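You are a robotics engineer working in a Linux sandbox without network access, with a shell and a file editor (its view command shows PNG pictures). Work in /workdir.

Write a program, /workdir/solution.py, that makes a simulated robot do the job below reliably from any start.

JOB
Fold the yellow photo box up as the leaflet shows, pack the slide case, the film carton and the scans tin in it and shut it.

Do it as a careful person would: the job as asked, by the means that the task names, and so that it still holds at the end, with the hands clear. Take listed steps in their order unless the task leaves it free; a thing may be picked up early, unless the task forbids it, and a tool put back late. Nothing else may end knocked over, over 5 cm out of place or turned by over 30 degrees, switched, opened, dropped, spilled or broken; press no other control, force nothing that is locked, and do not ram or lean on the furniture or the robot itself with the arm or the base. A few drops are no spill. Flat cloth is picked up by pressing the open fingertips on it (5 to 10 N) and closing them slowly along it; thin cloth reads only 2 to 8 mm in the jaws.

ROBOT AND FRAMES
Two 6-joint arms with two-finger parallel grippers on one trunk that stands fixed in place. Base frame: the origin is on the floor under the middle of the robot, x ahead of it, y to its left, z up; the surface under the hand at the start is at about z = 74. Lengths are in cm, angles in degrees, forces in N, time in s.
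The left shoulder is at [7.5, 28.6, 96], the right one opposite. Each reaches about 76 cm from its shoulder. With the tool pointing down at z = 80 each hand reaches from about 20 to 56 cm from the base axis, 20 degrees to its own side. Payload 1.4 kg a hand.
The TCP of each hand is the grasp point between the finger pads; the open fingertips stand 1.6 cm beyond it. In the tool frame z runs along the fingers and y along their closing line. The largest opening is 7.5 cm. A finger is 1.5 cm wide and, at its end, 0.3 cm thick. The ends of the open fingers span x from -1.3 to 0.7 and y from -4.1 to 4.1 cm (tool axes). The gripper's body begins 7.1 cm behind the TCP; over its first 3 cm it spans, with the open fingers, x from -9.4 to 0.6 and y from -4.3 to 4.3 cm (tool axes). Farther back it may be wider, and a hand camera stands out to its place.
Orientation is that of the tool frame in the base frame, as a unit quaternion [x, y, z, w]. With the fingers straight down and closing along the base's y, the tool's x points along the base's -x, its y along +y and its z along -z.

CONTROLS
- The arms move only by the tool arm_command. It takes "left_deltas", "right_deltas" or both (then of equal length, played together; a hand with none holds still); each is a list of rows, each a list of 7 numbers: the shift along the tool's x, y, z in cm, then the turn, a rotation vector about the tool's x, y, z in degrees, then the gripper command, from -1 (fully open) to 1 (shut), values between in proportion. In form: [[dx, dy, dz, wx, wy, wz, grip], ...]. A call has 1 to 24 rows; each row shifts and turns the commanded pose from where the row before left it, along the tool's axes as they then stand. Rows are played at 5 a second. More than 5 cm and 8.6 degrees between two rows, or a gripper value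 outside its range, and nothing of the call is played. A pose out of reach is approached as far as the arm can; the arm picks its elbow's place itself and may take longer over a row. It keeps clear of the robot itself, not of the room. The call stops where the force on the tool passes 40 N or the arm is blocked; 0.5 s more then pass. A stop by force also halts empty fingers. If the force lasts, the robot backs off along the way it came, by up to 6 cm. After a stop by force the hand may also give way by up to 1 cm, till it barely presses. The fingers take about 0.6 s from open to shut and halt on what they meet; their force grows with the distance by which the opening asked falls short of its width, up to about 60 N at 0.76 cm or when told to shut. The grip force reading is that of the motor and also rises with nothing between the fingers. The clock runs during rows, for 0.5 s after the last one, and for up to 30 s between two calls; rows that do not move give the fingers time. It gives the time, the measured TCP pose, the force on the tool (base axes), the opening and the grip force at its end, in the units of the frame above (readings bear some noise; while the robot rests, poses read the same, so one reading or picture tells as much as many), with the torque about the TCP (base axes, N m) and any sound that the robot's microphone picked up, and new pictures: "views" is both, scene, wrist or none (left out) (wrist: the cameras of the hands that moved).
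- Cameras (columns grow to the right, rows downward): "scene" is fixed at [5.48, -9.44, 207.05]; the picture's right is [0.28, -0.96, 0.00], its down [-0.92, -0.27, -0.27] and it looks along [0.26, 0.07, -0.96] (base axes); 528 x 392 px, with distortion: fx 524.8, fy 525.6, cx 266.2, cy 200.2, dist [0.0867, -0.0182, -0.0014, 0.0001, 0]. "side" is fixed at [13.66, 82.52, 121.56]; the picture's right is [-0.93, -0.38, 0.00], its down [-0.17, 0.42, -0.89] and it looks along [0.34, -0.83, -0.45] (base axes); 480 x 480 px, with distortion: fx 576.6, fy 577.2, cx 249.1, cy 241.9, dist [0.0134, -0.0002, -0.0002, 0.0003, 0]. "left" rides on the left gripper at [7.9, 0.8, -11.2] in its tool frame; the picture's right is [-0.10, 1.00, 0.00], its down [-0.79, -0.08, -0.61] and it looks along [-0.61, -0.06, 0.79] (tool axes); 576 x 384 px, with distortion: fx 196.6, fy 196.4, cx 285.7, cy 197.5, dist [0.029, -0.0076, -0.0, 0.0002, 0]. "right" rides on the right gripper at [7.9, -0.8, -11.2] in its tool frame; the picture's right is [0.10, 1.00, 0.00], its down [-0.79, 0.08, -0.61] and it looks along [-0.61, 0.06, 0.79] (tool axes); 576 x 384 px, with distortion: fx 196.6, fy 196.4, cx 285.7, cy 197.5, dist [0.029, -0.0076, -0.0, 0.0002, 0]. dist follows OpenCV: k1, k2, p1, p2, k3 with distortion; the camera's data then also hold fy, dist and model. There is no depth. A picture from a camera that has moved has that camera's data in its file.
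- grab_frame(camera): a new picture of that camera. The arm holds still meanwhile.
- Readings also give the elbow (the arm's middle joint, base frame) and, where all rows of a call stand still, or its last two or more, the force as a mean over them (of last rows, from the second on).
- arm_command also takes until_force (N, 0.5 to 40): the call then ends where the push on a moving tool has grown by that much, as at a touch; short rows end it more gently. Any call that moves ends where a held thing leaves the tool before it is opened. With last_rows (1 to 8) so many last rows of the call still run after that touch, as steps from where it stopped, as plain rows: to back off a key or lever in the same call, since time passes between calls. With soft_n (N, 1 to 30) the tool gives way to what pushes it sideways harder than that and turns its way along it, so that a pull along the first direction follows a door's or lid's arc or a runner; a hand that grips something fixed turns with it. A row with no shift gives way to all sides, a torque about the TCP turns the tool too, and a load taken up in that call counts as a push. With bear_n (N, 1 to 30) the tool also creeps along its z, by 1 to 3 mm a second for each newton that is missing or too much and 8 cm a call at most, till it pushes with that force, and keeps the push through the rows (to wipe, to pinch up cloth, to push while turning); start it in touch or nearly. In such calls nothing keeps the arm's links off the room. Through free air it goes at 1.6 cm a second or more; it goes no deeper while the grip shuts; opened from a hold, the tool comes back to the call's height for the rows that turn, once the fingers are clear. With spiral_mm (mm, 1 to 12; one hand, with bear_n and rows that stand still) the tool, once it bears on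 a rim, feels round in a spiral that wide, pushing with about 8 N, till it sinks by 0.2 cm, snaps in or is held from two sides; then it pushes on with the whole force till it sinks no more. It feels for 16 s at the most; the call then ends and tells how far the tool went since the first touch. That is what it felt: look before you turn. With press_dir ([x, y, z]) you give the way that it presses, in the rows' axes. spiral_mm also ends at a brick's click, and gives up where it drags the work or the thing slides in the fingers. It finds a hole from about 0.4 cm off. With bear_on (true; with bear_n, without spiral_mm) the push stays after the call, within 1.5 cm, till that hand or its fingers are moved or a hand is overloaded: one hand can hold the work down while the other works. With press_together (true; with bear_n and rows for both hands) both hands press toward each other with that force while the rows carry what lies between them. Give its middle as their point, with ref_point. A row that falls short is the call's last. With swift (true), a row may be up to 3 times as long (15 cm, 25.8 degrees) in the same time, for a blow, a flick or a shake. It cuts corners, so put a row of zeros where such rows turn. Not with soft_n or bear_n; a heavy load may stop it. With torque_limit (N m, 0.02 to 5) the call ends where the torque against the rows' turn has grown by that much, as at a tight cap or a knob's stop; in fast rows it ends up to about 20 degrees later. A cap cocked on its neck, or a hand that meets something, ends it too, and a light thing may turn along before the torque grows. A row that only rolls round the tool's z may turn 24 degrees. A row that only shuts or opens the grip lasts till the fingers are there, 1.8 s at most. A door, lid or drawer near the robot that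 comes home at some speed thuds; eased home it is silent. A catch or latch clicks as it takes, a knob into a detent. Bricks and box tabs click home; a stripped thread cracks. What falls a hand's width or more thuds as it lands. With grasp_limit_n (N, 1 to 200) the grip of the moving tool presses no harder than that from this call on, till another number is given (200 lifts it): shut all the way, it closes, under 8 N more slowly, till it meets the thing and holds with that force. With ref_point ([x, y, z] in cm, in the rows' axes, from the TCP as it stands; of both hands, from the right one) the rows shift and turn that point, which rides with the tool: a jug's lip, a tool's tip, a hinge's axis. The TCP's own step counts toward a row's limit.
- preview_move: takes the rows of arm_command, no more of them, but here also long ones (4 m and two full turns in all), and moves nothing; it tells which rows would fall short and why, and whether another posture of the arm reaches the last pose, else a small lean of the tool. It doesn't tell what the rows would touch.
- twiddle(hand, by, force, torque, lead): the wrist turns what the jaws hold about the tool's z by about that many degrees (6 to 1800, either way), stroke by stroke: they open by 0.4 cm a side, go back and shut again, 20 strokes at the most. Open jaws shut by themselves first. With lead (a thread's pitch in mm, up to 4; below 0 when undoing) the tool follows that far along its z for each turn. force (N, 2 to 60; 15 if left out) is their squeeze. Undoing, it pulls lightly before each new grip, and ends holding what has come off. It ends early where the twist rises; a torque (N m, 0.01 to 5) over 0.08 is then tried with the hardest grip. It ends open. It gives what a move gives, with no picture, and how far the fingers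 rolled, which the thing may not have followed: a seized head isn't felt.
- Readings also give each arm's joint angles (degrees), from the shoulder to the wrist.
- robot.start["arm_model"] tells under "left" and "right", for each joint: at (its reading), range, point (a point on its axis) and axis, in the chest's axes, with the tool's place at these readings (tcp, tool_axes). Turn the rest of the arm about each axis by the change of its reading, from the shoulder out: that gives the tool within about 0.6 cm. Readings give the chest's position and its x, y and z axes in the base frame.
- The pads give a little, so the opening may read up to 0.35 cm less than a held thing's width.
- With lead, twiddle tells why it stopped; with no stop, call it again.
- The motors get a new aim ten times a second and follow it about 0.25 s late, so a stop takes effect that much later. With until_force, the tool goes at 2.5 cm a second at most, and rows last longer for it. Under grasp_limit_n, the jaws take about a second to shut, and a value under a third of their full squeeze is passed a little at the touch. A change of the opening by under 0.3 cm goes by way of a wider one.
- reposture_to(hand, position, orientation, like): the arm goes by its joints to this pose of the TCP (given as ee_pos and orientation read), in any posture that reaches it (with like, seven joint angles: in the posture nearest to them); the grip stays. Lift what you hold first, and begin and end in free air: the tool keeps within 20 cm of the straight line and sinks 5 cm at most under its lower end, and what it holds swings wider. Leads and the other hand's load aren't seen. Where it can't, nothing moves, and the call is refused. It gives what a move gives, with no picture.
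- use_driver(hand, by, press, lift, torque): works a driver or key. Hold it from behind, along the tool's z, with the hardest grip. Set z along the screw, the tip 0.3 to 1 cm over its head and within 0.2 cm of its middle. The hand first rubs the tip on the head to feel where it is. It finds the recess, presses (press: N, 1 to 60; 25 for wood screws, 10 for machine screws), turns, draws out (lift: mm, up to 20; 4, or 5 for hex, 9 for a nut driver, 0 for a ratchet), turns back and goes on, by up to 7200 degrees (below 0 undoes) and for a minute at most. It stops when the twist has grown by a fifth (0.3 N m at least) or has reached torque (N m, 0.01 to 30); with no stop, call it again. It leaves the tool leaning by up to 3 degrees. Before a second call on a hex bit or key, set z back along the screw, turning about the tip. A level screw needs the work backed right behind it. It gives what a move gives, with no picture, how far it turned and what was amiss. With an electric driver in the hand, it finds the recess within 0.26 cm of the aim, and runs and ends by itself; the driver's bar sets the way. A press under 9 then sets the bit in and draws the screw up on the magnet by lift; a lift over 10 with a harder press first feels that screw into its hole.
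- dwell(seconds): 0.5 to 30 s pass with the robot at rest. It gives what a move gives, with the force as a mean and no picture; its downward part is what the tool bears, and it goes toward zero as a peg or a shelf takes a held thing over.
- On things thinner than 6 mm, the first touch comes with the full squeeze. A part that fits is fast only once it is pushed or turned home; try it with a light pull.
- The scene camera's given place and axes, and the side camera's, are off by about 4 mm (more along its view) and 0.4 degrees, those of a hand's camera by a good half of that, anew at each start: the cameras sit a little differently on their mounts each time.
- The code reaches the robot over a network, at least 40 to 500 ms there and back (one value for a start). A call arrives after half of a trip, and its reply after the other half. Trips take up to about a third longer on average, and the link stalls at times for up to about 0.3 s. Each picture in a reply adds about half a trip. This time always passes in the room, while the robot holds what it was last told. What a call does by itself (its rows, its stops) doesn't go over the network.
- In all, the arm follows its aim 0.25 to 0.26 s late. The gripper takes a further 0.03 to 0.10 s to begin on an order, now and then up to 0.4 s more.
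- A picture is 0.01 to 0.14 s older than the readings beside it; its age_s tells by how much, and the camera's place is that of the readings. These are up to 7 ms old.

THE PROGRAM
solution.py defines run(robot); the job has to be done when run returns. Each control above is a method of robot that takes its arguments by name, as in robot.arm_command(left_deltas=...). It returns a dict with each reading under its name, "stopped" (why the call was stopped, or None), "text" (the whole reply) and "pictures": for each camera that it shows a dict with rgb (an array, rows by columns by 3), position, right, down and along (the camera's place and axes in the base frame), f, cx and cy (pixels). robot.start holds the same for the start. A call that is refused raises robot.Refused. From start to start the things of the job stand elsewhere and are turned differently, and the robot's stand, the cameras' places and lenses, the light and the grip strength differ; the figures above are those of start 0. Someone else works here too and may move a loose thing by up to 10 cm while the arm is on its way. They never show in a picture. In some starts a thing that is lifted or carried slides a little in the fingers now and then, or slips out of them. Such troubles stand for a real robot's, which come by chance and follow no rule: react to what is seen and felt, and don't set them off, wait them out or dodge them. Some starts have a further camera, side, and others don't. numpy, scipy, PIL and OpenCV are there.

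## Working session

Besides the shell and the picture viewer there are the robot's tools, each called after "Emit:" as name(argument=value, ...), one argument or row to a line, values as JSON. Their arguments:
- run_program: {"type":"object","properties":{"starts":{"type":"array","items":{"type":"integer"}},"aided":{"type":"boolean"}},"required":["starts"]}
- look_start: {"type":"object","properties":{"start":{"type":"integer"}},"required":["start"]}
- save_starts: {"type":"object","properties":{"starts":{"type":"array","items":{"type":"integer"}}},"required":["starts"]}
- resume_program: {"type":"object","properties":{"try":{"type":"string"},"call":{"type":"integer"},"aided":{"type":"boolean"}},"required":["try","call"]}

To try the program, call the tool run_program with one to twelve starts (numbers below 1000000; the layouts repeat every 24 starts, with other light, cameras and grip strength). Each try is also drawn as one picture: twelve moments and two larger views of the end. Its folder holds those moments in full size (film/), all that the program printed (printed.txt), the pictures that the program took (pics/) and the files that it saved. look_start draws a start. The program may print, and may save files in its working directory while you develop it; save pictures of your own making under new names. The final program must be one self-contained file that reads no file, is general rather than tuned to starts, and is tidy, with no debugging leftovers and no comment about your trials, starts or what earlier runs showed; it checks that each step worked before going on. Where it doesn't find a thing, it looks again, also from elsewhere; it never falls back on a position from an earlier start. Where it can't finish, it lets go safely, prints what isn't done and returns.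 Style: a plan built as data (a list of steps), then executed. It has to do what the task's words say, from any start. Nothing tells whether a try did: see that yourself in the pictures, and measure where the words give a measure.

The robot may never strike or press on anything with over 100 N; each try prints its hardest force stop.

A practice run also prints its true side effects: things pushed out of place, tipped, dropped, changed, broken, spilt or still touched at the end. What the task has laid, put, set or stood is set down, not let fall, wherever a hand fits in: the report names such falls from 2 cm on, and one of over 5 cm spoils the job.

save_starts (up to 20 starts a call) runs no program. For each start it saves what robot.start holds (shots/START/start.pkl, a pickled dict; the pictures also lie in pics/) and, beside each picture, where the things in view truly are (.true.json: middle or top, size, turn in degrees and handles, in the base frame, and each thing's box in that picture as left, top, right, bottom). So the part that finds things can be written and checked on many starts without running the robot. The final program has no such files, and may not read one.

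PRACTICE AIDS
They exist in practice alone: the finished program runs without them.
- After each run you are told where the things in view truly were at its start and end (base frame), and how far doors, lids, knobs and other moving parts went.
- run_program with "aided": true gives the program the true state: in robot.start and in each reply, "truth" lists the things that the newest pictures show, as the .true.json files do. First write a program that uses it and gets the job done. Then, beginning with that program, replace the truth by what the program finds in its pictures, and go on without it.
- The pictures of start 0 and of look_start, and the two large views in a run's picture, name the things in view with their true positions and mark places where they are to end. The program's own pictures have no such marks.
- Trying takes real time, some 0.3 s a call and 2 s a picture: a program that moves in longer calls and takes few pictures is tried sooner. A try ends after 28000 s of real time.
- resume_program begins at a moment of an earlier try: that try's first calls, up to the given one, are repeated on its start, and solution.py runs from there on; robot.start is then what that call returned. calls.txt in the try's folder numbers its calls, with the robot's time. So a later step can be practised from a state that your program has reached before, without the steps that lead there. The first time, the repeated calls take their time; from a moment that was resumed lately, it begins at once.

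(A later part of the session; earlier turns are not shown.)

```bash
cd /workdir && cat src/g_kmove.py src/d_wthings.py
```

```text
# ---------------------------------------------------------------- moving the box and the things
class Mover(Worker):
    """Slides the box to where the arms can work on it, and picks up and sets down the things."""

    def fits(self, places, angles=None):
        """Whether the card is clear of the leaflet and, where it stands up, of the robot's beam."""
        rim = self.card(angles, parts=['rim'])[::6]
        p, R = frame(places)
        points = p[:, None] + rim @ transposed(R)
        return (self.leaflet_gap(points) > 1.5).all(1) & ((points[..., 0] > 18) | (rim[:, 2] < 2)).all(1)

    def raised_sides(self):
        return [side for side in ('left side', 'right side') if self.angle(side) > 45]

    def serves(self, stroke, place, angles=None, limit=BEARABLE - 2):
        """Whether a stroke can be done well with the box at this place, once the things are out of the way."""
        return self.supported(stroke, place) and self.consider(stroke, frame(place), self.things, angles)[0] < limit

    def find_place(self, steps):
        """The place for the box that serves the longest run of the coming steps, with room for error.

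        All places are rated roughly, then the best ones in full.  A flat blank is only slid a little, for one step.
        """
        here, states, gains, rated = self.belief['box'], [{}], [], []
        costs, going = norm((PLACES - here) / [20, 20, 45]) + 1.5 * norm((PLACES - MIDST) / [8, 6, 12]), self.fits(PLACES)
        if not self.raised_sides():
            steps, costs, going = steps[:1], norm((PLACES - here) / 3), going & (abs(PLACES[:, 2] - here[2]) <= 2.5)
        for k, step in enumerate(steps):
            states.append({**states[-1], **step.leaves})
            cost = np.full(len(PLACES), 25.0)
            going[going] = self.supported(step.stroke, PLACES[going]) & self.fits(PLACES[going], states[-1])
            if going.any():
                cost[going] = np.minimum(step.stroke.rough_costs(PLACES[going]), 25)
            going &= cost < BEARABLE - 2
            steady = uniform_filter(cost.reshape([len(axis) for axis in AXES]), 3, mode='nearest').ravel()
            gains.append(going * 0.93 ** k * (4 - np.minimum(steady, 12) / 4))
        gains = np.array(gains)
        while gains[0].any():
            i = np.where(gains[0] > 0, costs - gains.sum(0), np.inf).argmin()
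            if i in rated:
                return PLACES[i]
            rated.append(i)
            run, passable = 0, self.fits(np.linspace(here, PLACES[i], 6)[2:]).all()
            while (passable and run < len(steps) and gains[run, i]
                   and self.serves(steps[run].stroke, PLACES[i], states[run], BEARABLE - (4.5 if run else 2))):
                run += 1
            if run < len(steps) and gains[run, i]:
                gains[run:, norm((PLACES - PLACES[i]) / [2.5, 3.5, 7]) < 1] = 0
        raise Failed('there is no place for the box where the arms can do that')

    def relocate(self, steps):
        """Clears the things away and slides the box, so that the first of the steps is within reach."""
        self.let_go()
        self.search([thing for thing in self.things if thing.packed is None])
        stroke, here = steps[0].stroke, self.belief['box'].copy()
        stays = self.serves(stroke, here)
        place = here if stays else self.find_place(steps)
        p, R = frame(np.linspace(here, place, 8))
        swept = p[:, None] + self.card()[::5] @ transposed(R)
        arm = self.consider(stroke, frame(place), self.things)[3].reshape(-1, 3)
        busy = cKDTree(np.vstack([*swept, arm[arm[:, 2] < TABLE + 7]])[:, :2])
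        for thing in self.things:
            if thing.packed is None and busy.query(self.body(thing)[:, :2])[0].min() < 3:
                self.set_aside(thing, busy)
        for _ in range(0 if stays else 4):
            self.carry(place)
            off = (self.belief['box'] - place) / [1.5, 1.5, 5 if self.raised_sides() else np.inf]
            if norm(off) < 1 and self.serves(stroke, self.belief['box']):
                break

    def carry(self, place):
        """Takes the box by a raised side wall and slides it toward a place (x, y, yaw), as far as one grip allows."""
        here = self.belief['box'].copy()
        strokes = [carry_stroke(side, self.angle(side)) for side in self.raised_sides()]
        for share, limit in ((1, 5), (0.7, 5), (1, BEARABLE), (0.7, BEARABLE), (0.45, BEARABLE), (0.25, BEARABLE)):
            places = np.linspace(here, here + share * (place - here), 5)
            options = [self.grip_for(stroke, hand, places) for stroke in strokes for hand in HANDS]
            cost, hand, i, spheres, stroke = min(options, key=lambda option: option[0], default=[np.inf] * 5)
            if cost < limit:
                break
        else:
            p, R = frame(here)
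            way = (place - here) * [1, 1, 0]
            return self.drag(p + grid([-5, 0, 5], [-4, 3, 10], CARD) @ R.T, unit(way) * min(norm(way), 10), 'box')
        stroke.hand, stroke.stance = hand, stroke.stances[i]
        self.make_way(OTHER[hand], spheres)
        self.come_over(stroke)
        self.trace(stroke, stroke.ways[1])
        self.arms.grip(hand, 0.0, rows=4, grasp_limit_n=12)
        p, R, _ = stroke.poses(frame(places[1:, None]), stroke.ways[1])
        self.arms.follow(hand, p, R, speed=10, spin=25, rest=1)
        self.belief.expect('box', places[-1], [0.8, 0.8, 3])
        self.trace(stroke, stroke.ways[::-1], rest=1)
        self.look(hand)

    def grip_for(self, stroke, hand, places):
        """The best stance in which the hand can take the box through places: cost, hand, stance, spheres, stroke."""
        p, R, _ = stroke.poses(frame(places[0]), stroke.ways, stroke.stances)
        numbers, costs, _ = postures(hand, p, R, 4.5, stroke.costs, self.room(stroke.touched))
        p, R, _ = stroke.poses(frame(places), stroke.ways[1], stroke.stances[numbers])
        cost, _, i, spheres, _ = choose(p, R, np.full(len(places), 4.5), costs, self.room([*PANELS, *self.things]), hands=[hand])
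        return cost, hand, None if i is None else numbers[i], spheres, stroke

    def drag(self, spots, way, what):
        """Presses the shut fingertips on one of the spots and slides the box or the thing under them along a way."""
        spot, tilt, bearing, twist = grid(np.arange(len(spots)), [0, 20, 35, 48], np.arange(0, 360, 30), np.arange(0, 360, 45)).T
        R = turn(np.c_[cosd(bearing), sind(bearing), 0 * bearing], tilt) @ turn(Z, twist) @ DOWN
        p = (spots[spot.astype(int)] - R @ (TIP * Z))[:, None] + [5 * Z, 0 * Z, way / 2, way]
        R = np.repeat(R[:, None], 4, 1)
        cost, hand, i, spheres, _ = choose(p, R, np.zeros(4), (tilt / 25) ** 2, self.room(PANELS if what == 'box' else [what]))
        if hand is None:
            raise Failed('it cannot be reached')
        p, R = p[i], R[i]
        self.make_way(OTHER[hand], spheres)
        self.go(hand, p[0], R[0])
        self.arms.grip(hand, 0.0, rows=3, grasp_limit_n=25)
        self.arms.settle(hand, p[1] + Z, R[1])
        self.arms.follow(hand, p[1:], R[1:], pushes=np.outer([0, 3, 3], unit(way)) - 9 * Z, points=p[1:] + R[1:] @ (TIP * Z), speed=4)
        self.arms.follow(hand, p[3] + 6 * Z, R[3], rest=1)
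        if what == 'box':
            self.belief.expect('box', self.belief['box'] + way, [2, 2, 8])
            self.look(hand)
        else:
            self.search([what])

    def set_aside(self, thing, busy):
        """Puts a thing on a free spot of the table, away from the busy points and handy for the right hand."""
        for _ in range(4):
            spots = grid(np.arange(24, 60, 2.0), np.arange(-50, 50, 2.0), 0)
            free = busy.query(spots[:, :2])[0]
            good = (free > 7.5) & (self.table.outside(spots) < -5) & (self.leaflet_gap(spots) > 9)
            for other in self.things:
                good &= other is thing or other.packed is not None or norm((spots - other.place)[:, :2]) > 10
            costs = np.maximum(14 - free, 0) / 2.5 + norm((spots - [35, -27, 0]) / 16) + norm((spots - thing.place)[:, :2]) / 30
            costs += 2 * (self.table.outside(spots) > -7) + np.maximum(norm(spots - [6, -30, 0]) - 44, 0) / 2
            best = np.flatnonzero(good)[np.argsort(costs[good])][:120]
            best = np.r_[best[:6], best[6::5]]
            spot, yaw = grid(best, np.arange(0, 360, 30)).T
            if len(best) and self.transfer(thing, spots[spot.astype(int)] + np.outer(yaw, Z), costs[spot.astype(int)]):
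                return
            self.drag(thing.at(thing.place, thing.size * Z), 9 * unit(([35, -20, 0] - thing.place) * [1, 1, 0]), thing)
        raise Failed(f'the {thing.name} cannot be moved out of the way')

    def plan_transfer(self, thing, targets, costs, floor):
        """The cheapest way to take a thing to one of the targets: hand, grasp, target, carrying height and spheres."""
        gp, gR, skew, grasp_costs = grasps(thing)
        room, best = self.room([thing], slack=0.7), (np.inf,) + (None,) * 5
        targets = np.c_[targets[:, :2], thing.place[2] + (targets[:, 2] - thing.place[2] + 180) % 360 - 180]
        routes = np.linspace(thing.place, targets, 9, axis=1)
        for height in (7.3, 12) if floor else (4.8, 7.3, 12):
            clear = room.tree.query(thing.at(routes, thing.body[::23], height))[0].min((1, 2)) > 0.9
            for hand in HANDS:
                p, R = frame(thing.place + np.outer(skew, Z))
                p, R = (p + apply(R, gp))[:, None] + np.outer([height, 0], Z), np.repeat((R @ gR)[:, None], 2, 1)
                numbers, pick_costs, _ = postures(hand, p, R, OPEN, grasp_costs, room)
                k, t = grid(np.arange(min(len(numbers), 26)), np.flatnonzero(clear)).astype(int).T
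                p, R = frame(routes[t][:, [0, 4, 8, 8]])
                p = p + apply(R, gp[numbers[k], None]) + np.outer([height] * 3 + [floor], Z)
                cost, _, i, spheres, _ = choose(p, R @ gR[numbers[k], None], np.full(4, thing.size[1] + 1), pick_costs[k] + costs[t], room, hands=[hand])
                if cost < best[0]:
                    g = numbers[k[i]]
                    best = cost, hand, (gp[g], gR[g], skew[g]), routes[t[i], -1], height, spheres
            if best[1]:
                break
        return best[1:]

    def transfer(self, thing, targets, costs, floor=0.0):
        """Picks a thing up and sets it down at the best of the targets (x, y, yaw); gives False if none can be reached."""
        hand, grasp, target, height, spheres = self.plan_transfer(thing, targets, costs, floor)
        if hand is None:
            return False

        def pose(places, lift):
            p, R = frame(places)
            return p + R @ grasp[0] + lift * Z, R @ grasp[1]

        self.make_way(OTHER[hand], spheres)
        self.go(hand, *pose(thing.place + grasp[2] * Z, height))
        self.arms.grip(hand, OPEN, rows=4)
        planned, box = thing.place, self.belief['box'].copy()
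        self.spot(hand, thing)
        if norm((thing.place - planned) / [3, 3, 20]) > 1:
            raise Failed(f'the {thing.name} has moved')
        start, lying = thing.place + grasp[2] * Z, CARD * self.in_box(thing.place)
        self.arms.settle(hand, *pose(start, thing.size[2] + 0.3))
        self.arms.follow(hand, *pose(start, lying), speed=4, rest=1)
        self.arms.grip(hand, 0.0, rows=6, grasp_limit_n=22)
        width = self.arms.gap(hand)
        if abs(width - thing.size[1] + 0.15) > 0.6:
            raise Failed(f'the {thing.name} is not in the jaws')
        self.arms.follow(hand, *pose(np.linspace(start, target, 7), height), speed=10, spin=30, rest=1)
        self.keeps(hand, thing, width)
        if floor:
            self.look(hand)
            target = self.in_room(self.in_box_frame(target, box))
        self.arms.settle(hand, *pose(target, min(height - 0.7, 5.5)))
        for _ in range(4):
            self.keeps(hand, thing, width)
            above = self.lower(hand, *pose(target, floor))
            if above < 1.3:
                break
            self.arms.follow(hand, *pose(target, floor + above + 1))
            target = target + 0.7 * self.way_out(thing, target, above)
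            self.arms.settle(hand, *pose(target, floor + above + 1))
        self.arms.grip(hand, min(width + 1.1, OPEN), rows=4)
        self.arms.follow(hand, *pose(target, height), rest=1)
        thing.place = target
        self.spot(hand, thing)
        return True

    def lower(self, hand, p, R):
        """Goes down toward a pose until what the hand holds bears on something; gives the height that is left."""
        for _ in range(4):
            stopped = self.arms.follow(hand, p - 0.6 * Z, R, speed=2.5, rest=1, until_force=7.0)
            above = (self.arms.pose(hand)[0] - p)[2]
            if above < 0.5 or not stopped:
                break
            self.arms.shift(hand, -0.5 * Z, speed=2)
            self.arms.wait(0.5)
            if above - (self.arms.pose(hand)[0] - p)[2] < 0.2:
                break
        return (self.arms.pose(hand)[0] - p)[2]

    def way_out(self, thing, place, above):
        """Which way a thing has to go that has come to rest so far above the floor."""
        outline = Outline(thing.at(place, thing.corners))
        others = [self.body(other) for other in self.things if other is not thing and other.size[2] > above - 0.8]
        p, R = self.belief.box()
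        card = self.card()
        points = np.vstack([*others, p + card[card[:, 2] > 1] @ R.T])
        return unit((place - points[outline.outside(points).argmin()]) * [1, 1, 0])

    def keeps(self, hand, thing, width):
        if self.arms.gap(hand) < width - 0.7:
            raise Failed(f'the {thing.name} slipped out of the jaws')

    def in_box_frame(self, place, box=None):
        box = self.belief['box'] if box is None else box
        return (place - box) @ turn(Z, box[2])

    def in_room(self, places):
        return self.belief['box'] + places @ self.belief.box()[1].T

    def in_box(self, place):
        return (abs(self.in_box_frame(place)[:2]) < [8.65, 7.65]).all()

    def spot(self, hand, thing):
        """Takes a close look at a thing through the camera of the hand that is over it."""
        view = self.view(hand)
        self.belief.fit(view)
        view.eye, view.axes = self.belief.camera(view)
        height, width = view.clear.shape
        rays = view.rays(grid(np.arange(1, height, 3), np.arange(1, width, 3))[:, ::-1]) @ view.axes.T
        eye = self.belief.camera_in_box(view)[0]
        depth = card_depth(panel_poses(self.belief.angles()), eye, rays @ self.belief.box()[1])
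        hidden = np.isfinite(depth) & (eye[2] + np.nan_to_num(depth, posinf=0) * rays[:, 2] > thing.size[2] + 0.4)
        hidden = cv2.resize(hidden.reshape(len(range(1, height, 3)), -1).astype(np.float32), (width, height))
        place, merit = thing.fit(Colours(view, self.things), thing.place, 3, CARD * self.in_box(thing.place), hidden)
        if merit < 0.3:
            raise Failed(f'the {thing.name} is not where it was')
        thing.place = place

    def slots(self, thing):
        """Free places for a thing in the box frame and their costs; the slots may be mirrored either way."""
        places, packed = grid(np.arange(-5, 5.05, 0.1), np.arange(-4, 4.6, 0.1), thing.slot[2]), [t for t in self.things if t.packed is not None]

        def misplaced(thing, places, mirror):
            return norm((places - thing.slot * mirror - [0, 0.3, 0])[..., :2]) ** 2

        mirrors = grid([-1, 1], [-1, 1], 1)
        misfits = np.array([sum(misplaced(other, other.packed, mirror) for other in packed) for mirror in mirrors])
        costs = 3 * np.min([misplaced(thing, places, mirror) for mirror in mirrors[misfits < misfits.min() + 6]], 0)
        beyond = (abs(thing.at(places, thing.corners)[..., :2] - [0, 0.3]) - [6.7, 5.4]).max((1, 2))
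        costs += np.where((beyond < 0.8) & (costs < 8), 12 * np.maximum(beyond, 0) ** 2, np.inf)
        for other in packed:
            theirs = other.at(other.packed, other.corners)
            apart = np.maximum(Outline(theirs).beyond(thing.at(places, thing.corners)),
                               Outline(thing.corners).beyond((theirs - places[:, None] * [1, 1, 0]) @ turn(Z, places[:, 2])))
            costs += np.where(apart > 0.3, 12 * np.maximum(1.4 - apart, 0) ** 2, np.inf)
        picked = []
        for i in np.argsort(costs)[:np.isfinite(costs).sum()]:
            if len(picked) < 24 and all(norm((places[i] - places[j]) / [1, 1, 45]) > 0.55 for j in picked):
                picked.append(i)
        which, yaw = grid(picked, np.arange(0, 360, 30 if thing.round else 180)).T
        return places[which.astype(int)] + np.outer(yaw, Z), costs[which.astype(int)]

    def pack(self, thing):
        """Sets a thing down on the floor of the box, by way of a handier spot on the table if need be."""
        self.let_go()
        self.watch(self.view('scene'))
        self.within_reach(pack_stroke(), self.things)
        for _ in range(4):
            places, costs = self.slots(thing)
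            if not self.transfer(thing, self.in_room(places), costs, CARD):
                p, R = self.belief.box()
                self.set_aside(thing, cKDTree((p + self.card()[::5] @ R.T)[:, :2]))
            elif (abs(thing.at(self.in_box_frame(thing.place), thing.corners)[:, :2] - [0, 0.3]) < [7.4, 6.3]).all():
                thing.packed = self.in_box_frame(thing.place)
                return
        raise Failed(f'the {thing.name} does not lie well in the box')


class Outline:
    """The convex outline of some points, seen from above."""

    def __init__(self, points):
        self.sides = ConvexHull(points[:, :2]).equations

    def outside(self, points):
        """How far outside it the points lie; below zero within it."""
        return (points[..., :2] @ self.sides[:, :2].T + self.sides[:, 2]).max(-1)

    def beyond(self, shapes):
        """How far each of several sets of points lies beyond one of its sides as a whole."""
        return (shapes[..., :2] @ self.sides[:, :2].T + self.sides[:, 2]).min(-2).max(-1)


def find_table(view, place):
    """The outline of the reddish wood that the box lies on."""
    spots = grid(np.arange(10, 85, 0.5), np.arange(-60, 65, 0.5), TABLE)
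    red, green, yellow = (np.nan_to_num(view.sample(cv2.blur(image, (3, 3)), view.local(spots)))
                          for image in (view.rgb[..., 0], view.rgb[..., 1], view.yellow))
    near = (norm(spots[:, :2] - place[:2]) < 28) & (yellow < 0.1) & (red > 1.15 * green)
    warmth = (red - green) / np.sqrt(green + 10)
    wood = (warmth > 0.68 * np.median(warmth[near])) & (yellow < 0.1)
    wood = cv2.morphologyEx(wood.reshape(150, -1).astype(np.uint8), cv2.MORPH_OPEN, np.ones((7, 7)))
    return Outline(spots[wood.ravel() > 0])


class Colours:
    """How much each pixel of a view has the colour of each thing, and how much it is white like a label or a glare."""

    def __init__(self, view, things):
        smooth = cv2.GaussianBlur(view.rgb, (0, 0), 0.7)
        red, green, blue = np.moveaxis(smooth, -1, 0)
        wood = (red > 1.12 * green) & (red < 1.8 * green) & (green > 1.08 * blue) & (view.yellow < 0.1) & (green > 40)
        wood |= not wood.any()
        self.view, self.own = view, {}
        for thing in things:
            hue = (smooth @ thing.colour / (smooth.sum(-1) + 30)).astype(np.float32)
            hue -= max(np.median(hue[wood]), 0) + 0.015
            share = np.clip(1.4 * hue / np.maximum(cv2.dilate(hue, np.ones((5, 5))), 0.05), 0, 1)
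            self.own[thing] = share * (1 - view.yellow) * (smooth.sum(-1) > 60) * view.clear
        usual = (cv2.blur(blue * wood, (71, 71)) + 0.02 * np.median(blue[wood])) / (cv2.blur(wood * 1.0, (71, 71)) + 0.02)
        self.white = np.clip((blue / usual - 1.2) / 0.6, 0, 1) * view.clear


def cover(image, shapes):
    """For each convex shape, given by pixels on and in it, the sum of the image over it."""
    sums, totals = np.pad(image.cumsum(1), ((0, 0), (1, 0))), np.zeros(len(shapes))
    for i in np.flatnonzero(np.isfinite(shapes).all((1, 2))):
        hull = cv2.convexHull(shapes[i].astype(np.float32))[:, 0]
        hull = np.roll(hull, -hull[:, 1].argmin(), 0)
        low = hull[:, 1].argmax()
        rows = np.arange(max(int(hull[0, 1]) + 1, 0), min(int(hull[low, 1]) + 1, len(sums)))
        sides = hull[:low + 1], np.roll(hull[::-1], 1, 0)[:len(hull) - low + 1]
        ends = np.sort([np.interp(rows, side[:, 1], side[:, 0]) + 0.5 for side in sides], 0)
        values = map_coordinates(sums, [[rows, rows], np.clip(ends, 0, image.shape[1])], order=1)
        totals[i] = (values[1] - values[0]).sum()
    return totals


class Thing:
    """One of the things to pack: a block, or a drum if it is round.  Its slot is its place in the box."""

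    def __init__(self, name, size, colour, slot, round_=False):
        self.name, self.size, self.colour, self.slot, self.round = name, np.array(size), colour, np.array(slot), round_
        way = np.arange(0, 360, 15)
        rim = np.c_[cosd(way), sind(way), 0 * way] / 2 if round_ else grid([-0.5, 0.5], [-0.5, 0.5], [0])
        self.corners = np.vstack([rim, rim + Z]) * size
        body = grid(*[np.linspace(-0.5, 0.5, int(edge / 0.6) + 2) for edge in size])
        self.body = np.vstack([(body[norm(body[:, :2]) <= (0.5 if round_ else 1)] + Z / 2) * size, self.corners])
        self.place, self.packed = None, None

    def at(self, places, points, floor=0.0):
        """Where points of the thing are when it lies at each of the places."""
        p, R = frame(places)
        return p[..., None, :] + floor * Z + points @ transposed(R)

    def fit(self, colours, guess, span, floor=0.0, hidden=0.0):
        """The place within span of the guess where the thing covers the most of its colours, and how well it does."""
        view, own = colours.view, colours.own[self]
        foreign = np.maximum(sum(colours.own.values()) - 2 * own, 0)
        image = (2 * np.minimum(own + colours.white * (1 - np.minimum(foreign, 1)), 1) - view.clear) * (1 - hidden)
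        place, turns = np.array(guess, float), 90.0 * (not self.round)
        for count in (4, 2, 2, 2, 2):
            steps = np.linspace(-1, 1, 2 * count + 1)
            places = place + grid(steps * span, steps * span, np.unique(steps * turns))
            shapes = view.project(view.local(self.at(places, self.corners, floor)))
            best = cover(image, shapes).argmax()
            place, span, turns = places[best], span / count, turns / count
        shape = np.nan_to_num(shapes[best])
        shapes = np.array([shape, 1.4 * shape - 0.4 * shape.mean(0)])
        area, coloured, wrong, total, like = (cover(part, shapes) for part in (np.ones_like(own), own, foreign, image, np.maximum(image, 0)))
        return place, (total[0] - wrong[0] - like[1] + like[0] + min(2 * coloured[0], 0.3 * area[0])) / max(area[0], 30)

    def candidates(self, colours):
        """The places in a whole view that look like the thing, with their merits."""
        view, found = colours.view, []
        patches = cv2.morphologyEx((colours.own[self] + colours.white > 0.55).astype(np.uint8), cv2.MORPH_OPEN, np.ones((3, 3)))
        _, _, stats, middles = cv2.connectedComponentsWithStats(patches)
        for area, middle in zip(stats[1:, cv2.CC_STAT_AREA], middles[1:]):
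            ray = view.axes @ view.rays(middle)[0]
            distance = (TABLE + self.size[2] - view.eye[2]) / min(ray[2], -0.2)
            if 5 < area * (distance / view.picture['f']) ** 2 < 130:
                found.append(self.fit(colours, (view.eye + distance * ray) * [1, 1, 0], 3))
        return found


def make_things():
    return [Thing('slide case', (7.5, 5.5, 2.2), (-0.7, -0.1, 0.7), (-3.6, -0.5, 90)),
            Thing('film carton', (6.0, 3.8, 3.8), (-0.7, 1, -0.3), (3.6, -3.1, 0)),
            Thing('scans tin', (5.0, 5.0, 1.9), (1, -2, 1), (3.7, 2.9, 0), round_=True)]
```

```bash
cd /workdir && sed -n 1,235p src/d_vision.py
```

```text
# ---------------------------------------------------------------- seeing
HINGES = [name for name in PANELS if name != 'base']


def camera_axes(picture):
    return Rotation.from_matrix(np.array([picture['right'], picture['down'], picture['along']]).T).as_matrix()


class View:
    """A picture, with the joint angles of the arm that took it."""

    def __init__(self, name, picture, mount):
        self.name, self.picture = name, picture
        self.pose = np.array(picture['position'], float), camera_axes(picture)
        if mount:
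            R = self.pose[1] @ mount[1].T
            self.joints = joints_for(name, self.pose[0] - R @ mount[0], R)[0]
        self.rgb = picture['rgb'].astype(np.float32)
        red, green, blue = np.moveaxis(self.rgb, -1, 0)
        self.light = (red + green + blue) / 3
        self.tint = green - blue
        self.yellow = np.clip((self.tint / (3 * self.light + 20) - 0.12) / 0.12, 0, 1) * (red > 0.9 * green)
        self.clear = np.ones(self.light.shape, np.float32)
        self.eye, self.axes = self.pose

    def local(self, points):
        return (points - self.eye) @ self.axes

    def project(self, local):
        """Pixels of points given in the camera's axes; NaN where it cannot see them."""
        c = self.picture
        k1, k2, p1, p2, k3 = c['dist']
        depth = np.where(local[..., 2] > 0.4 * norm(local), local[..., 2], np.nan)
        x, y = local[..., 0] / depth, local[..., 1] / depth
        r = x * x + y * y
        s = 1 + r * (k1 + r * (k2 + r * k3))
        return np.stack([c['cx'] + c['f'] * (x * s + 2 * p1 * x * y + p2 * (r + 2 * x * x)),
                         c['cy'] + c['fy'] * (y * s + 2 * p2 * x * y + p1 * (r + 2 * y * y))], -1)

    def rays(self, pixels):
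        c = self.picture
        K = np.array([[c['f'], 0, c['cx']], [0, c['fy'], c['cy']], [0, 0, 1]])
        flat = cv2.undistortPoints(np.asarray(pixels, float).reshape(-1, 1, 2), K, np.array(c['dist'], float))
        return unit(np.c_[flat[:, 0], np.ones(len(flat))])

    def sample(self, image, local):
        """The image's values at points given in the camera's axes; NaN outside it."""
        pixels = np.nan_to_num(self.project(local), nan=-9.0)
        return map_coordinates(image, [pixels[..., 1], pixels[..., 0]], order=1, cval=np.nan, output=np.float32)

    def hide(self, centres, radii):
        """Marks what these spheres may cover as not clear."""
        local = self.local(centres)
        ahead = (norm(local) > radii + 3) & (local[:, 2] > 0)
        height, width = self.clear.shape
        rays = self.rays(np.stack(np.meshgrid(np.arange(2, width, 4), np.arange(2, height, 4)), -1))
        covered = (rays @ local[ahead].T > np.sqrt(norm(local[ahead]) ** 2 - radii[ahead] ** 2)).any(1)
        self.clear *= 1 - cv2.resize(covered.reshape(-1, len(range(2, width, 4))).astype(np.float32), (width, height))


class Belief:
    """Gaussian estimate of the box (place, hinge angles) and of the errors of arms and cameras."""

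    def __init__(self, start):
        self.slots, mean, spread = {}, [], []
        parts = [('box', [0] * 3, [50] * 3)] + [(name, [0], [0.2]) for name in HINGES]
        for hand in HANDS:
            parts += [((hand, 'joints'), [0, 0, 0, -1, 0, 0], [0.7, 0.8, 1.0, 2.5, 1.5, 2.0]),
                      ((hand, 'stand'), [0, 0, 0, 0, -0.8, 0], [0.3, 0.3, 0.3, 0.5, 0.5, 0.2]),
                      ((hand, 'mount'), [0] * 6, [0.2] * 3 + [0.25] * 3), ((hand, 'play'), [0] * 6, [1] * 6)]
        parts += [(('scene', 'mount'), [0] * 6, [0.5] * 3 + [0.4] * 3), (('scene', 'play'), [0] * 6, [1] * 6)]
        for key, value, sigma in parts:
            self.slots[key] = np.arange(len(mean), len(mean) + len(value))
            mean += value
            spread += sigma
        self.x, self.cov = np.array(mean, float), np.diag(np.square(spread))
        self.mounts = {'scene': None}
        for hand in HANDS:
            R = Rotation.from_quat(start[hand + '_orientation']).as_matrix()
            picture = start['pictures'][hand]
            self.mounts[hand] = R.T @ np.subtract(picture['position'], start[hand + '_ee_pos']), R.T @ camera_axes(picture)

    def __getitem__(self, key):
        return self.x[self.slots[key]]

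    def expect(self, key, value=None, spread=None):
        """Sets a part of the estimate and forgets how it depended on the rest."""
        i = self.slots[key]
        if value is not None:
            self.x[i] = value
        if spread is not None:
            self.cov[i], self.cov[:, i] = 0, 0
            self.cov[i, i] = np.square(spread)

    def loosen(self, key, spread):
        i = self.slots[key]
        self.cov[i, i] += np.square(spread)

    def angles(self):
        return {name: float(self[name][0]) for name in HINGES}

    def box(self):
        return frame(self['box'])

    def true_pose(self, hand, q):
        """Where the tool truly is when its joints read q."""
        p, R = tool_pose(hand, q + self[hand, 'joints'])
        stand, play = self[hand, 'stand'], self[hand, 'play']
        lean = turn(stand[3:])
        return (p - TABLE * Z) @ lean.T + TABLE * Z + stand[:3] + play[:3], turn(play[3:]) @ lean @ R

    def reading_for(self, hand, p, R):
        """What the joints read when the tool truly is at this pose."""
        stand, play = self[hand, 'stand'], self[hand, 'play']
        lean = turn(stand[3:])
        q, _ = joints_for(hand, (p - TABLE * Z - stand[:3] - play[:3]) @ lean + TABLE * Z, lean.T @ turn(-play[3:]) @ R)
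        return q - self[hand, 'joints']

    def camera(self, view):
        mount = self[view.name, 'mount']
        if view.name == 'scene':
            mount = mount + self['scene', 'play']
            return view.pose[0] + mount[:3], turn(mount[3:]) @ view.pose[1]
        p, R = self.true_pose(view.name, view.joints)
        offset, axes = self.mounts[view.name]
        return p + R @ (offset + mount[:3]), R @ turn(mount[3:]) @ axes

    def camera_in_box(self, view):
        (eye, axes), (p, R) = self.camera(view), self.box()
        return (eye - p) @ R, R.T @ axes

    def camera_rates(self, view):
        """How the camera shifts and turns in the box frame as each part of the estimate grows."""
        eye, axes = self.camera_in_box(view)
        shifts, spins = np.zeros((2, len(self.x), 3))
        for key, slot in self.slots.items():
            for i in slot if key == 'box' or key[0] == view.name else ():
                self.x[i] += 0.01
                moved = self.camera_in_box(view)
                self.x[i] -= 0.01
                shifts[i], spins[i] = (moved[0] - eye) / 0.01, np.radians(rotvec(moved[1] @ axes.T)) / 0.01
        return shifts, spins

    def outline(self, view, names, rated=True):
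        """The edges of the named panels as the view should show them.

        Gives their points, the outward direction across each (one pixel long), the direction along it where
        its ribbed cut shows, whether card lies behind a plain one, and how many pixels each moves outward as
        each part of the estimate grows.
        """
        poses = panel_poses(self.angles())
        eye, axes = self.camera_in_box(view)
        points = card_points(poses, 'rim', names)
        owner = np.concatenate([[name] * len(PANELS[name].rim) for name in names])
        outward = np.vstack([PANELS[name].rim_normals @ poses[name][1].T for name in names])
        upward = np.array([poses[name][1][:, 2] for name in owner])
        across = unit(np.cross(np.cross(upward, outward), points - eye))
        across *= np.sign((across * outward).sum(1))[:, None]
        pixel = np.maximum(norm(points - eye)[:, None] / view.picture['f'], 0.06)
        along, thickness = np.cross(upward, outward), CARD * (across * upward).sum(1)
        cut = np.concatenate([RIBBED[name] for name in names]) & ((outward * (eye - points)).sum(1) > 0)
        cut &= np.minimum(abs(thickness) / 1.7, norm(np.cross(along, unit(points - eye))) / 8.5) > pixel[:, 0]
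        points = points + upward * (np.sign(thickness) * ~cut)[:, None] * CARD / 2
        distance = norm(points - eye)
        behind = card_depth(poses, eye, unit(points + across * 0.06 - eye))
        free = (behind > distance + 0.7) & (card_depth(poses, eye, unit(points - eye)) > distance - 0.7)
        backed = np.isfinite(card_depth(poses, eye, unit(points + across * pixel * 3 - eye)))
        free &= cut | (backed == np.isfinite(behind))
        local = (points - eye) @ axes
        free &= view.sample(view.clear, local) > 0.9
        shifts, spins = self.camera_rates(view) if rated else np.zeros((2, len(self.x), 3))
        rates = -across @ shifts.T - np.cross(points - eye, across) @ spins.T
        for name in names:
            mine, hinge = owner == name, name
            while hinge != 'base':
                p, R = poses[hinge]
                arm = points[mine] - p - R @ PANELS[hinge].hinge
                rates[mine, self.slots[hinge][0]] = np.radians(np.cross(arm, across[mine]) @ R @ PANELS[hinge].axis)
                hinge = PANELS[hinge].parent
        return [part[free] for part in (local, across * pixel @ axes, along @ axes * cut[:, None], backed & ~cut, rates / pixel, owner)]

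    def fit(self, view, hinges=()):
        """Updates the estimate from the card's edges; gives the share of them that was found."""
        self.expect((view.name, 'play'), 0, [0.15] * 3 + [0.1 if view.name == 'scene' else 0.35] * 3)
        if not hinges:
            return self.match(view, list(PANELS))
        prior, cov = self.x.copy(), self.cov.copy()
        self.match(view, [name for name in PANELS if not any(name in family(hinge) for hinge in hinges)])
        for _ in range(2):
            angles = [self.search(view, hinge) for hinge in hinges]
            self.x, self.cov = prior.copy(), cov.copy()
            for hinge, angle in zip(hinges, angles):
                self.expect(hinge, angle, 3)
            share = self.match(view, list(PANELS))
            if share and all(2 * self.seen[hinge][0] >= self.seen[hinge][1] for hinge in hinges):
                break
        return share

    def decide(self, view, guesses):
        """Fits the view with each of several sets of hinge angles, keeps the best fit and gives its number."""
        prior, results = (self.x, self.cov), []
        for (number, angles), anew in product(enumerate(guesses), (False, True)):
            self.x, self.cov = prior[0].copy(), prior[1].copy()
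            for name, angle in angles.items():
                self.expect(name, angle, 4)
            if anew:
                self.expect('box', find_box(view, self.angles(), self['box'], (5, 5, 8)), [1, 1, 3])
            if self.fit(view):
                results.append((sum(1.5 * good - 0.5 * total for good, total in self.seen.values()) - 12 * anew, number, self.x, self.cov))
        _, best, self.x, self.cov = max(results, key=lambda result: result[0], default=(0, None, *prior))
        return best

    def search(self, view, hinge):
        """Sets a hinge to the angle that explains the view best, nearness to the expected one counting a little."""
        expected, scores = self[hinge][0], {}
        for angle in np.arange(0, 91 if 'side' in hinge else 103, 3.0):
            self.expect(hinge, angle)
            local, across, along, backed = self.outline(view, family(hinge), False)[:4]
            offset, found = find_edges(view, local, across, along, backed, np.full(len(local), 5), 5)
            support = np.where(found, 1 - abs(offset) / 8, -0.5) * np.where(backed, 0.5, 1)
            scores[angle] = support.sum() - abs(angle - expected) / 8
        self.expect(hinge, max(scores, key=scores.get))
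        return self[hinge][0]

    def match(self, view, names):
        prior, stiffness, cov = self.x.copy(), np.linalg.inv(self.cov), self.cov
        for widest in (30, 22, 14, 9, 6, 4, 3):
            local, across, along, backed, rates, owner = self.outline(view, names)
            if len(local) < 30:
                break
            reach = np.clip(3 * np.sqrt(((rates @ self.cov) * rates).sum(1)), 3, widest)
            offset, found = find_edges(view, local, across, along, backed, reach, widest)
            step = np.zeros(len(prior))
            for scale in (2, 1, 0.5, 0.5):
                miss = offset - rates @ step
```

```bash
cd /workdir && cat dev/tap.py dev/aid.py mk.sh st.sh sm.sh; sed -n 1,100p src/b_arm.py | grep -v '^$' | head -90
```

```text
# ======== development tap (not part of the final program)
import pickle,time as _time
np.set_printoptions(suppress=True,precision=2,linewidth=200)
LOG=open('log.txt','w')
def log(*a): print(*a,file=LOG,flush=True)
SHORT={'left side':'LS','right side':'RS','left front ear':'LFE','right front ear':'RFE','left back ear':'LBE','right back ear':'RBE','front wall':'FW','wall top':'WT','inner wall':'IW','back wall':'BW','lid':'LID','flap':'FLAP','left wing':'LW','right wing':'RW'}
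def things(r):
    t=r.get('truth') or []
    if isinstance(t,dict): t=t['things']
    return {x['name'].replace('yellow photo box ','').replace('lid wing','wing').replace('lid flap','flap'):x for x in t}
def f1(v): return '['+' '.join(f'{x:.1f}' for x in v)+']'
def f2(v): return '['+' '.join(f'{x:.2f}' for x in v)+']'
class Tap:
    def __init__(s,robot):
        s.r=robot; s.start=robot.start; s.Refused=robot.Refused; s.n=0; s.rec=[]; s.T=things(robot.start); s.shown={}; s.t0=_time.time(); s.hook=None; s.keep(('start',{}),robot.start)
    def keep(s,call,r):
        s.rec.append((call,{k:({c:{a:b for a,b in p.items() if a!='rgb'} for c,p in v.items()} if k=='pictures' else v) for k,v in r.items()}))
        if s.n%10==0: s.save()
    def save(s): pickle.dump(s.rec,open('rec.pkl','wb'))
    def changes(s):
        now={SHORT[n]:f"{s.T[n]['now']:.0f}".replace('-0','0') for n in SHORT if n in s.T}
        b=s.T.get('yellow photo box')
        if b: now['B']=f"{b['centre'][0]},{b['centre'][1]},{b['yaw']:.0f}"+(f",z{b['centre'][2]}" if abs(b['centre'][2]-74.1)>.15 else '')+(f",t{b['tilt']}" if b['tilt'] else '')
        for n in ('slide case','film carton','scans tin'):
            t=s.T.get(n)
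            if t: now[n[:2]]=','.join(f'{v:.1f}' for v in t['centre'])+f",{t['yaw']:.0f}"+(f",t{t['tilt']}" if t['tilt'] else '')
        out=' '.join(f'{k}={v}' for k,v in now.items() if s.shown.get(k,'0')!=v); s.shown=now; return out
    def __getattr__(s,name):
        def call(**k):
            s.n+=1
            try: r=getattr(s.r,name)(**k)
            except s.Refused as e: log(s.n,'REFUSED',name,e); raise
            s.T.update(things(r)); s.keep((name,k),r)
            if s.hook: s.hook(name,k,r)
            return r
        return call
# ======== development hooks
import traceback,sys,base64,zlib
STATE=None; AID=False; STOP=None; VERB=True
def tplace(t): return np.array([*t['centre'][:2],t['yaw']])
def restore(tap):
    S=[pickle.loads(zlib.decompress(base64.b64decode(v))) for v in STATE]
    cam=lambda st:0
    st=min(S,key=lambda st:abs(st.get('t',0)-tap.start.get('time_s',0))); tap.n=st['n']; tap.T={**st['T'],**tap.T}
    job=Job.__new__(Job); job.away=Z; job.__dict__.update(st['job']); job.robot=tap; job.belief=Belief.__new__(Belief); job.belief.__dict__.update(st['belief'])
    job.arms=Arms.__new__(Arms); job.arms.__dict__.update(st['arms'],robot=tap,belief=job.belief,reading=tap.start if 'left_ee_pos' in tap.start else tap.dwell(seconds=.5))
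    job.things=make_things()
    for t in job.things: t.place,t.packed=st['things'][t.name]
    job.table=Outline.__new__(Outline); job.table.sides=st['table']
    return job,st['left']
def dump(job,left):
    st=dict(belief=job.belief.__dict__,arms={k:v for k,v in job.arms.__dict__.items() if k not in('robot','belief','reading')},job={k:v for k,v in job.__dict__.items() if k not in('robot','belief','arms','things','stroke','table')},
            things={t.name:(t.place,t.packed) for t in job.things},table=job.table.sides,T=job.robot.T,n=job.robot.n,left=left,t=job.arms.reading['time_s'])
    open(f'state_{job.robot.n}_{left[0].replace(" ","_") if left else "end"}.pkl','wb').write(pickle.dumps(st)); job.robot.save()
def attach(tap,job):
    job.stroke=None
    def hook(name,k,r):
        B=job.belief
        if 'left_ee_pos' not in r or (name=='reposture_to' and not r['stopped']): return
        mv=[x for x in HANDS if x+'_deltas' in k]; mv=[x for x in mv if len(mv)==1 or np.any(np.array(k[x+'_deltas'])[:,:6])] or mv; h=k.get('hand') or (mv[0] if mv else job.stroke.hand if job.stroke and job.stroke.hand else 'left'); p,R=B.box()
        def at(h): return B.true_pose(h,joints_for(h,np.array(r[h+'_ee_pos']),Rotation.from_quat(r[h+'_orientation']).as_matrix())[0])
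        P,Q=at(h); g=r[h+'_finger_gap']; F=np.array(r[h+'_contact_force'])@R; s=job.stroke
        if s is not None and s.hand==h and s.stance is not None: a=s.way_of((p,R),(P,Q),g,-1); b=s.way_of((p,R),(P,Q),g,1); txt=f'a{a[0]:.1f} I{f1(a[1:3])}'+(f' O{f1(b[1:3])}' if g>.3 else '')+f' r{a[3]:.0f} F{f0(F@s.axes)}'
        else: txt=f1((P+Q@[0,0,TIP]-p)@R)+' F'+f0(F)
        txt=h[0]+' '+txt+f' g{g:.1f}'
        if job.arms.leaning: o=OTHER[h]; P,Q=at(o); txt+=' / '+f1((P+Q@[0,0,TIP]-p)@R)+f0(np.array(r[o+'_contact_force'])@R)
        extra=[l for l in r['text'].split('\n') if not l.startswith(('left_','right_','time_s','chest','left joints','right joints','stops so far','hardest press')) and 'as much as was asked' not in l]
        if extra and ('bear_n' not in k or r['stopped']): txt+=' !'+' | '.join(extra)[:110]
        log(tap.n,txt,tap.changes())
    tap.hook=hook
def f0(v): return '['+' '.join(f'{x:.0f}' for x in v)+']'
def wrap(K,n,pre=None,post=None):
    f=getattr(K,n)
    def g(s,*a,**k):
        t=_time.process_time(); x=pre(s,*a) if pre else None
        r=f(s,*a,**k)
        if post: post(s,r,x if x is not None else _time.process_time()-t,*a)
        return r
    setattr(K,n,g)
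def _pre_look(s,name,*hs):
    B=s.belief; pickle.dump((B.__dict__,hs,{h:(s.arms.joints(h),s.arms.gap(h)) for h in HANDS},name),open(f'prior_{s.robot.n+1}.pkl','wb')); return B['box'].copy(),B.angles()
def _post_look(s,v,x,name,*hs):
    B=s.belief; T=s.robot.T; a=B.angles(); b0,a0=x; b=T.get('yellow photo box')
    log(s.robot.n,'look',name,'moved',f1(B['box']-b0),*(['err',f1(B['box']-tplace(b))] if b else []),sum(v[0] for v in B.seen.values()),*[f"{SHORT[n]}:{a0[n]:.0f}>{a[n]:.0f}"+(f"({T[n]['now']:.0f})" if n in T else '') for n in a if (n in T and abs(a[n]-T[n]['now'])>4.5) or abs(a[n]-a0[n])>4],s.robot.changes())
    if AID:
        for n in a:
            if n in T: B.expect(n,T[n]['now'],1)
def _things(s): return ' '.join(t.name[:2]+(f1(t.place) if t.place is not None else '?')+(f"e{f1((t.place-tplace(s.robot.T[t.name])+[0,0,90])%[1e3,1e3,180]-[0,0,90] if 0 else np.r_[t.place[:2]-tplace(s.robot.T[t.name])[:2],(t.place[2]-s.robot.T[t.name]['yaw']+90)%180-90])}" if t.place is not None and t.name in s.robot.T else '') for t in s.things if t.packed is None)
wrap(Worker,'look',_pre_look,_post_look)
wrap(Worker,'view',lambda s,name:pickle.dump((s.belief.__dict__,{h:(s.arms.joints(h),s.arms.gap(h)) for h in HANDS},name,[(t.place,t.packed) for t in s.things]),open(f'view_{s.robot.n+1}.pkl','wb')))
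wrap(Worker,'come_over',lambda s,k:(setattr(s,'stroke',k),log('  stance',k.hand,k.stance,s.holding or ''))[0])
wrap(Worker,'within_reach',post=lambda s,r,t,*a:log('  cost %.1f %.1fs'%(r[0],t)))
wrap(Worker,'search',post=lambda s,r,t,*a:log('* things',_things(s)))
wrap(Worker,'survey',post=lambda s,r,t:log('* box',f1(s.belief['box']),'leaflet',f1(s.leaflet),'edge',[int(next((x for x in range(10,60) if s.table.outside(np.array([x,y]))<0),0)) for y in (-25,0,25)],'%.0fs'%t))
wrap(Worker,'recover',lambda s:(log('* RECOVER',repr(sys.exc_info()[1])),setattr(s,'stroke',None))[0])
wrap(Belief,'decide',post=lambda s,r,t,*a:log('* decide',r,*[f'{SHORT[n]}={s[n][0]:.0f}' for n in list(a[1][0])[:3]],getattr(s,'merits','')))
wrap(Mover,'find_place',post=lambda s,r,t,*a:log('* place',f0(r),'%.0fs'%t))
wrap(Mover,'carry',post=lambda s,r,t,*a:log('* carried',f1(s.belief['box'])))
wrap(Mover,'drag',lambda s,*a:(log('* drag',f1(a[1])),setattr(s,'stroke',None))[0])
wrap(Mover,'spot',post=lambda s,r,t,*a:log('* spot',_things(s) if a[1].packed is None else ''))
wrap(Mover,'plan_transfer',lambda s,*a:setattr(s,'stroke',None),lambda s,r,t,th,tg,c,fl:log('* pack' if fl else '* aside',th.name,r[0],r[0] and f1(s.in_box_frame(r[2]) if fl else r[2]),r[3],r[0] and 'tilt %.0f skew %.0f'%(np.degrees(np.arccos(-r[1][1][2,2])),r[1][2])))
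class Halt(Exception): pass
_co=carry_out
def carry_out(job,steps):
    job.stroke=None; dump(job,[s.words for s in steps]); T=job.robot.T
    log('==',steps[0].words,'call',job.robot.n,'t=%.0f'%job.arms.reading['time_s'],*[f"{SHORT[n]}={T[n]['now']:.0f}" for n in SHORT if n in T and abs(T[n]['now'])>3 and VERB])
    if STOP and STOP in steps[0].words: raise Halt()
    _co(job,steps)
_run,_Job=run,Job
def run(robot):
    global Job,make_plan
    tap=Tap(robot)
    if STATE:
        job,left=restore(tap); _Job.survey=lambda s:None; mp=make_plan
        def make_plan(j): P={s.words:s for s in mp(j)}; return [P[w] for w in left if w in P]
    else: job=_Job(tap)
    attach(tap,job)
    class Job(_Job):
        def __new__(c,r): return job
    try: _run(tap)
    except Halt: pass
    except Exception: log('* CRASH',traceback.format_exc()[-900:]); print('CRASH')
    finally:
        job.__dict__.pop('survey',None); T=tap.T; log('== END call',tap.n,'t=%.0f'%job.arms.reading['time_s'],*[f"{SHORT[n]}={T[n]['now']:.0f}" for n in SHORT if n in T]); tap.grab_frame(camera='scene'); tap.save()
#!/bin/bash
# mk.sh 'PYTHON LINE' [RUN CALL]...  (RUN CALL: embed the state saved at that call, for resume_program)
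cat src/[a-h]_*.py dev/tap.py dev/aid.py > solution.py
x=$1; shift
if [ -n "$1" ]; then python3 - "$@" >> solution.py <<'EOP'
import glob,base64,zlib,sys
a=sys.argv[1:]
print('STATE=%r'%[base64.b64encode(zlib.compress(open(glob.glob(f'runs/{r}*/state_{c}_*.pkl')[0],'rb').read())) for r,c in zip(a[::2],a[1::2])])
EOP
fi
if [ -f "$x" ]; then cat $x; else echo "$x"; fi >> solution.py
python3 -m py_compile solution.py; rm -rf __pycache__
#!/bin/bash
# st.sh RUN 'step words' [lines] [skip]: log of one step
d=$(ls -d runs/$1 2>/dev/null || ls -d runs/*$1*|tail -1); awk -v w="$2" '/^==/{p=index($0,w)>0} p' $d/log.txt | grep -v -E '^  cost|^\* things' | sed -E 's/ (sl|fi|sc)=[-0-9.,t]+//g' | tail -n +${4:-1} | head -${3:-40} | cut -c1-${W:-140}
#!/bin/bash
# sm.sh RUN : summary lines of a run
d=$(ls -d runs/$1 2>/dev/null || ls -d runs/*$1*|tail -1); grep -E '^(==|\*)|!' $d/log.txt | sed -E 's/^(== .* t=[0-9]+) .*/\1/; s/ call / /; s/ (fold|turn) the / /' | cut -c1-${W:-170} | awk '/^==/{printf "%s%s",(p?" ":""),$0;p=1;next}{if(p)print "";p=0;print}END{print ""}'; tail -n 2 $d/printed.txt | cut -c1-200
# ---------------------------------------------------------------- the arms
HANDS = {'left': 1, 'right': -1}
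OTHER = {'left': 'right', 'right': 'left'}
JOINT_RANGE = np.array([[-148, 173], [-88, 118], [2, 175], [-88, 88], [2, 178], [-118, 118.0]])
STIFFNESS = np.array([200, 380, 290, 14, 11, 9.0])      # N m per radian
TCP = np.array([4.4, 0, 16.63])                         # from the wrist, tool axes
TIP = 1.6                                               # fingertips beyond the TCP
OPEN = 7.5
UPPER_ARM, FOREARM, WRIST = 26.4, np.array([-6, 0, 24.5]), 7.4
def chain(hand, q):
    """Points, axes and link frames of the six joints."""
    s = HANDS[hand]
    p = np.broadcast_to(np.array([6, 30.0 * s, 96]), q.shape[:-1] + (3,))
    R = np.eye(3)
    points, axes, frames = [], [], []
    links = ((-s * Z, 2 * X), (Y, UPPER_ARM * Z), (Y, FOREARM), (Y, WRIST * Z), (-s * X, 0 * X), (-s * Z, TCP))
    for i, (axis, link) in enumerate(links):
        R = R @ turn(axis, q[..., i] - 90 * (i == 4))
        points.append(p)
        axes.append(R @ axis)
        frames.append(R)
        p = p + R @ link
    return np.stack(points + [p], -2), np.stack(axes, -2), frames
def tool_pose(hand, q):
    points, _, frames = chain(hand, q)
    return points[..., 6, :], frames[5]
def joints_for(hand, p, R):
    """Joint angles for tool poses, and how many degrees they keep from the limits."""
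    s = HANDS[hand]
    wrist = p - R @ TCP - [6, 30 * s, 96]
    yaw = heading(wrist)
    M = turn(Z, -yaw) @ R
    pitch = np.degrees(np.arctan2(M[..., 0, 2], M[..., 2, 2])) % 360
    r = norm(wrist[..., :2]) - 2 - WRIST * sind(pitch)
    z = wrist[..., 2] - WRIST * cosd(pitch)
    fore = norm(FOREARM)
    k = (r * r + z * z - UPPER_ARM ** 2 - fore ** 2) / (2 * UPPER_ARM * fore)
    bend = np.degrees(np.arccos(np.clip(k, -1, 1)))
    shoulder = np.degrees(np.arctan2(r, z) - np.arctan2(fore * sind(bend), UPPER_ARM + fore * cosd(bend)))
    elbow = bend + np.degrees(np.arctan2(-FOREARM[0], FOREARM[2]))
    q = np.stack([-s * yaw, shoulder, elbow, pitch - shoulder - elbow,
                  90 + s * np.degrees(np.arcsin(np.clip(M[..., 1, 2], -1, 1))),
                  -s * np.degrees(np.arctan2(M[..., 1, 0], M[..., 1, 1]))], -1)
    margin = np.minimum(q - JOINT_RANGE[:, 0], JOINT_RANGE[:, 1] - q).min(-1)
    return q, np.minimum(margin, bend - 12 - 100 * np.maximum(k - 1, 0))
def spheres_along(rods, spacing):
    """Rows of (link, x, y, z, radius) that fill the given rods."""
    return np.array([[link, *centre, radius] for link, a, b, radius in rods
                     for centre in np.linspace(a, b, int(norm(np.subtract(a, b)) / spacing) + 2)])
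# Links: 0 forearm, 1 wrist, 2 gripper body and camera.
ARM_SHAPE = spheres_along([
    (0, (-3, 0, -22), (0, 0, -2), 3.7), (0, (0.6, -1.8, 0.7), (0.6, 1.8, 0.7), 3.2),
    (1, (-7.5, 0, 0.8), (-3, 0, 0.4), 2.8), (1, (-7.3, 0, -2.3), (1.4, 0, -2.9), 2.8),
    (2, (-4.4, 0, -18.1), (-4.4, 0, -12), 2.9), (2, (-8.6, -3.9, -8.5), (-8.6, 3.9, -8.5), 1.1),
    (2, (-0.6, -4.0, -8.0), (-0.6, 4.0, -8.0), 1.1), (2, (-5.9, -3.7, -8.4), (-3.3, -3.7, -8.4), 1.1),
    (2, (-5.9, 3.7, -8.4), (-3.3, 3.7, -8.4), 1.1), (2, (2, 0, -12.2), (6, 0, -12.2), 0.9),
    (2, (8.6, -0.5, -12.1), (8.6, 0.5, -12.1), 1.7)], 3.0)
# One finger, from its pad's face outward.
FINGER_SHAPE = spheres_along([
    (2, (0.2, 0.25, 1.3), (0.4, 2.3, -6.4), 0.3), (2, (-0.6, 0.25, 1.2), (-9.3, 2.3, -6.2), 0.3),
    (2, (-2.5, 0.3, -0.5), (-9.2, 0.3, -6.2), 0.3), (2, (0.4, 0.3, -1), (0.4, 0.3, -6.4), 0.3)], 1.4)
RADII = np.r_[ARM_SHAPE[:, 4], FINGER_SHAPE[:, 4], FINGER_SHAPE[:, 4]]
def arm_spheres(hand, q, gap):
    """Centres of the spheres that stand for the arm; RADII gives their sizes."""
    points, _, frames = chain(hand, q)
    parts = []
    for link, (point, frame) in enumerate(((3, 2), (4, 3), (6, 5))):
        parts.append(points[..., point, None, :] + ARM_SHAPE[ARM_SHAPE[:, 0] == link, 1:4] @ transposed(frames[frame]))
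    finger = FINGER_SHAPE[:, 1:4] + np.asarray(gap)[..., None, None] / 2 * Y
    for mirror in (1, -1):
        parts.append(points[..., 6, None, :] + (finger * [1, mirror, 1]) @ transposed(frames[5]))
    return np.concatenate(parts, -2)
def trunk_gap(spheres):
    """Clearance between an arm and the robot's own cross beam."""
    out = np.stack([spheres[..., 0] - 16.2, abs(spheres[..., 1]) - 43.7, abs(spheres[..., 2] - 82.7) - 3.7], -1)
    return (norm(np.maximum(out, 0)) + np.minimum(out.max(-1), 0) - RADII).min(-1)
def arms_gap(many, other):
    """Clearance of each arm posture in many from all the postures in other."""
    a, b = many.reshape(-1, 3).astype(np.float32), other.reshape(-1, 3).astype(np.float32)
    radii = np.tile(RADII, len(b) // len(RADII)).astype(np.float32)
    gaps = np.concatenate([(cdist(part, b) - radii).min(1) for part in np.array_split(a, len(a) // 4000 + 1)])
    return (gaps.reshape(many.shape[:-1]) - RADII).min(-1)
```

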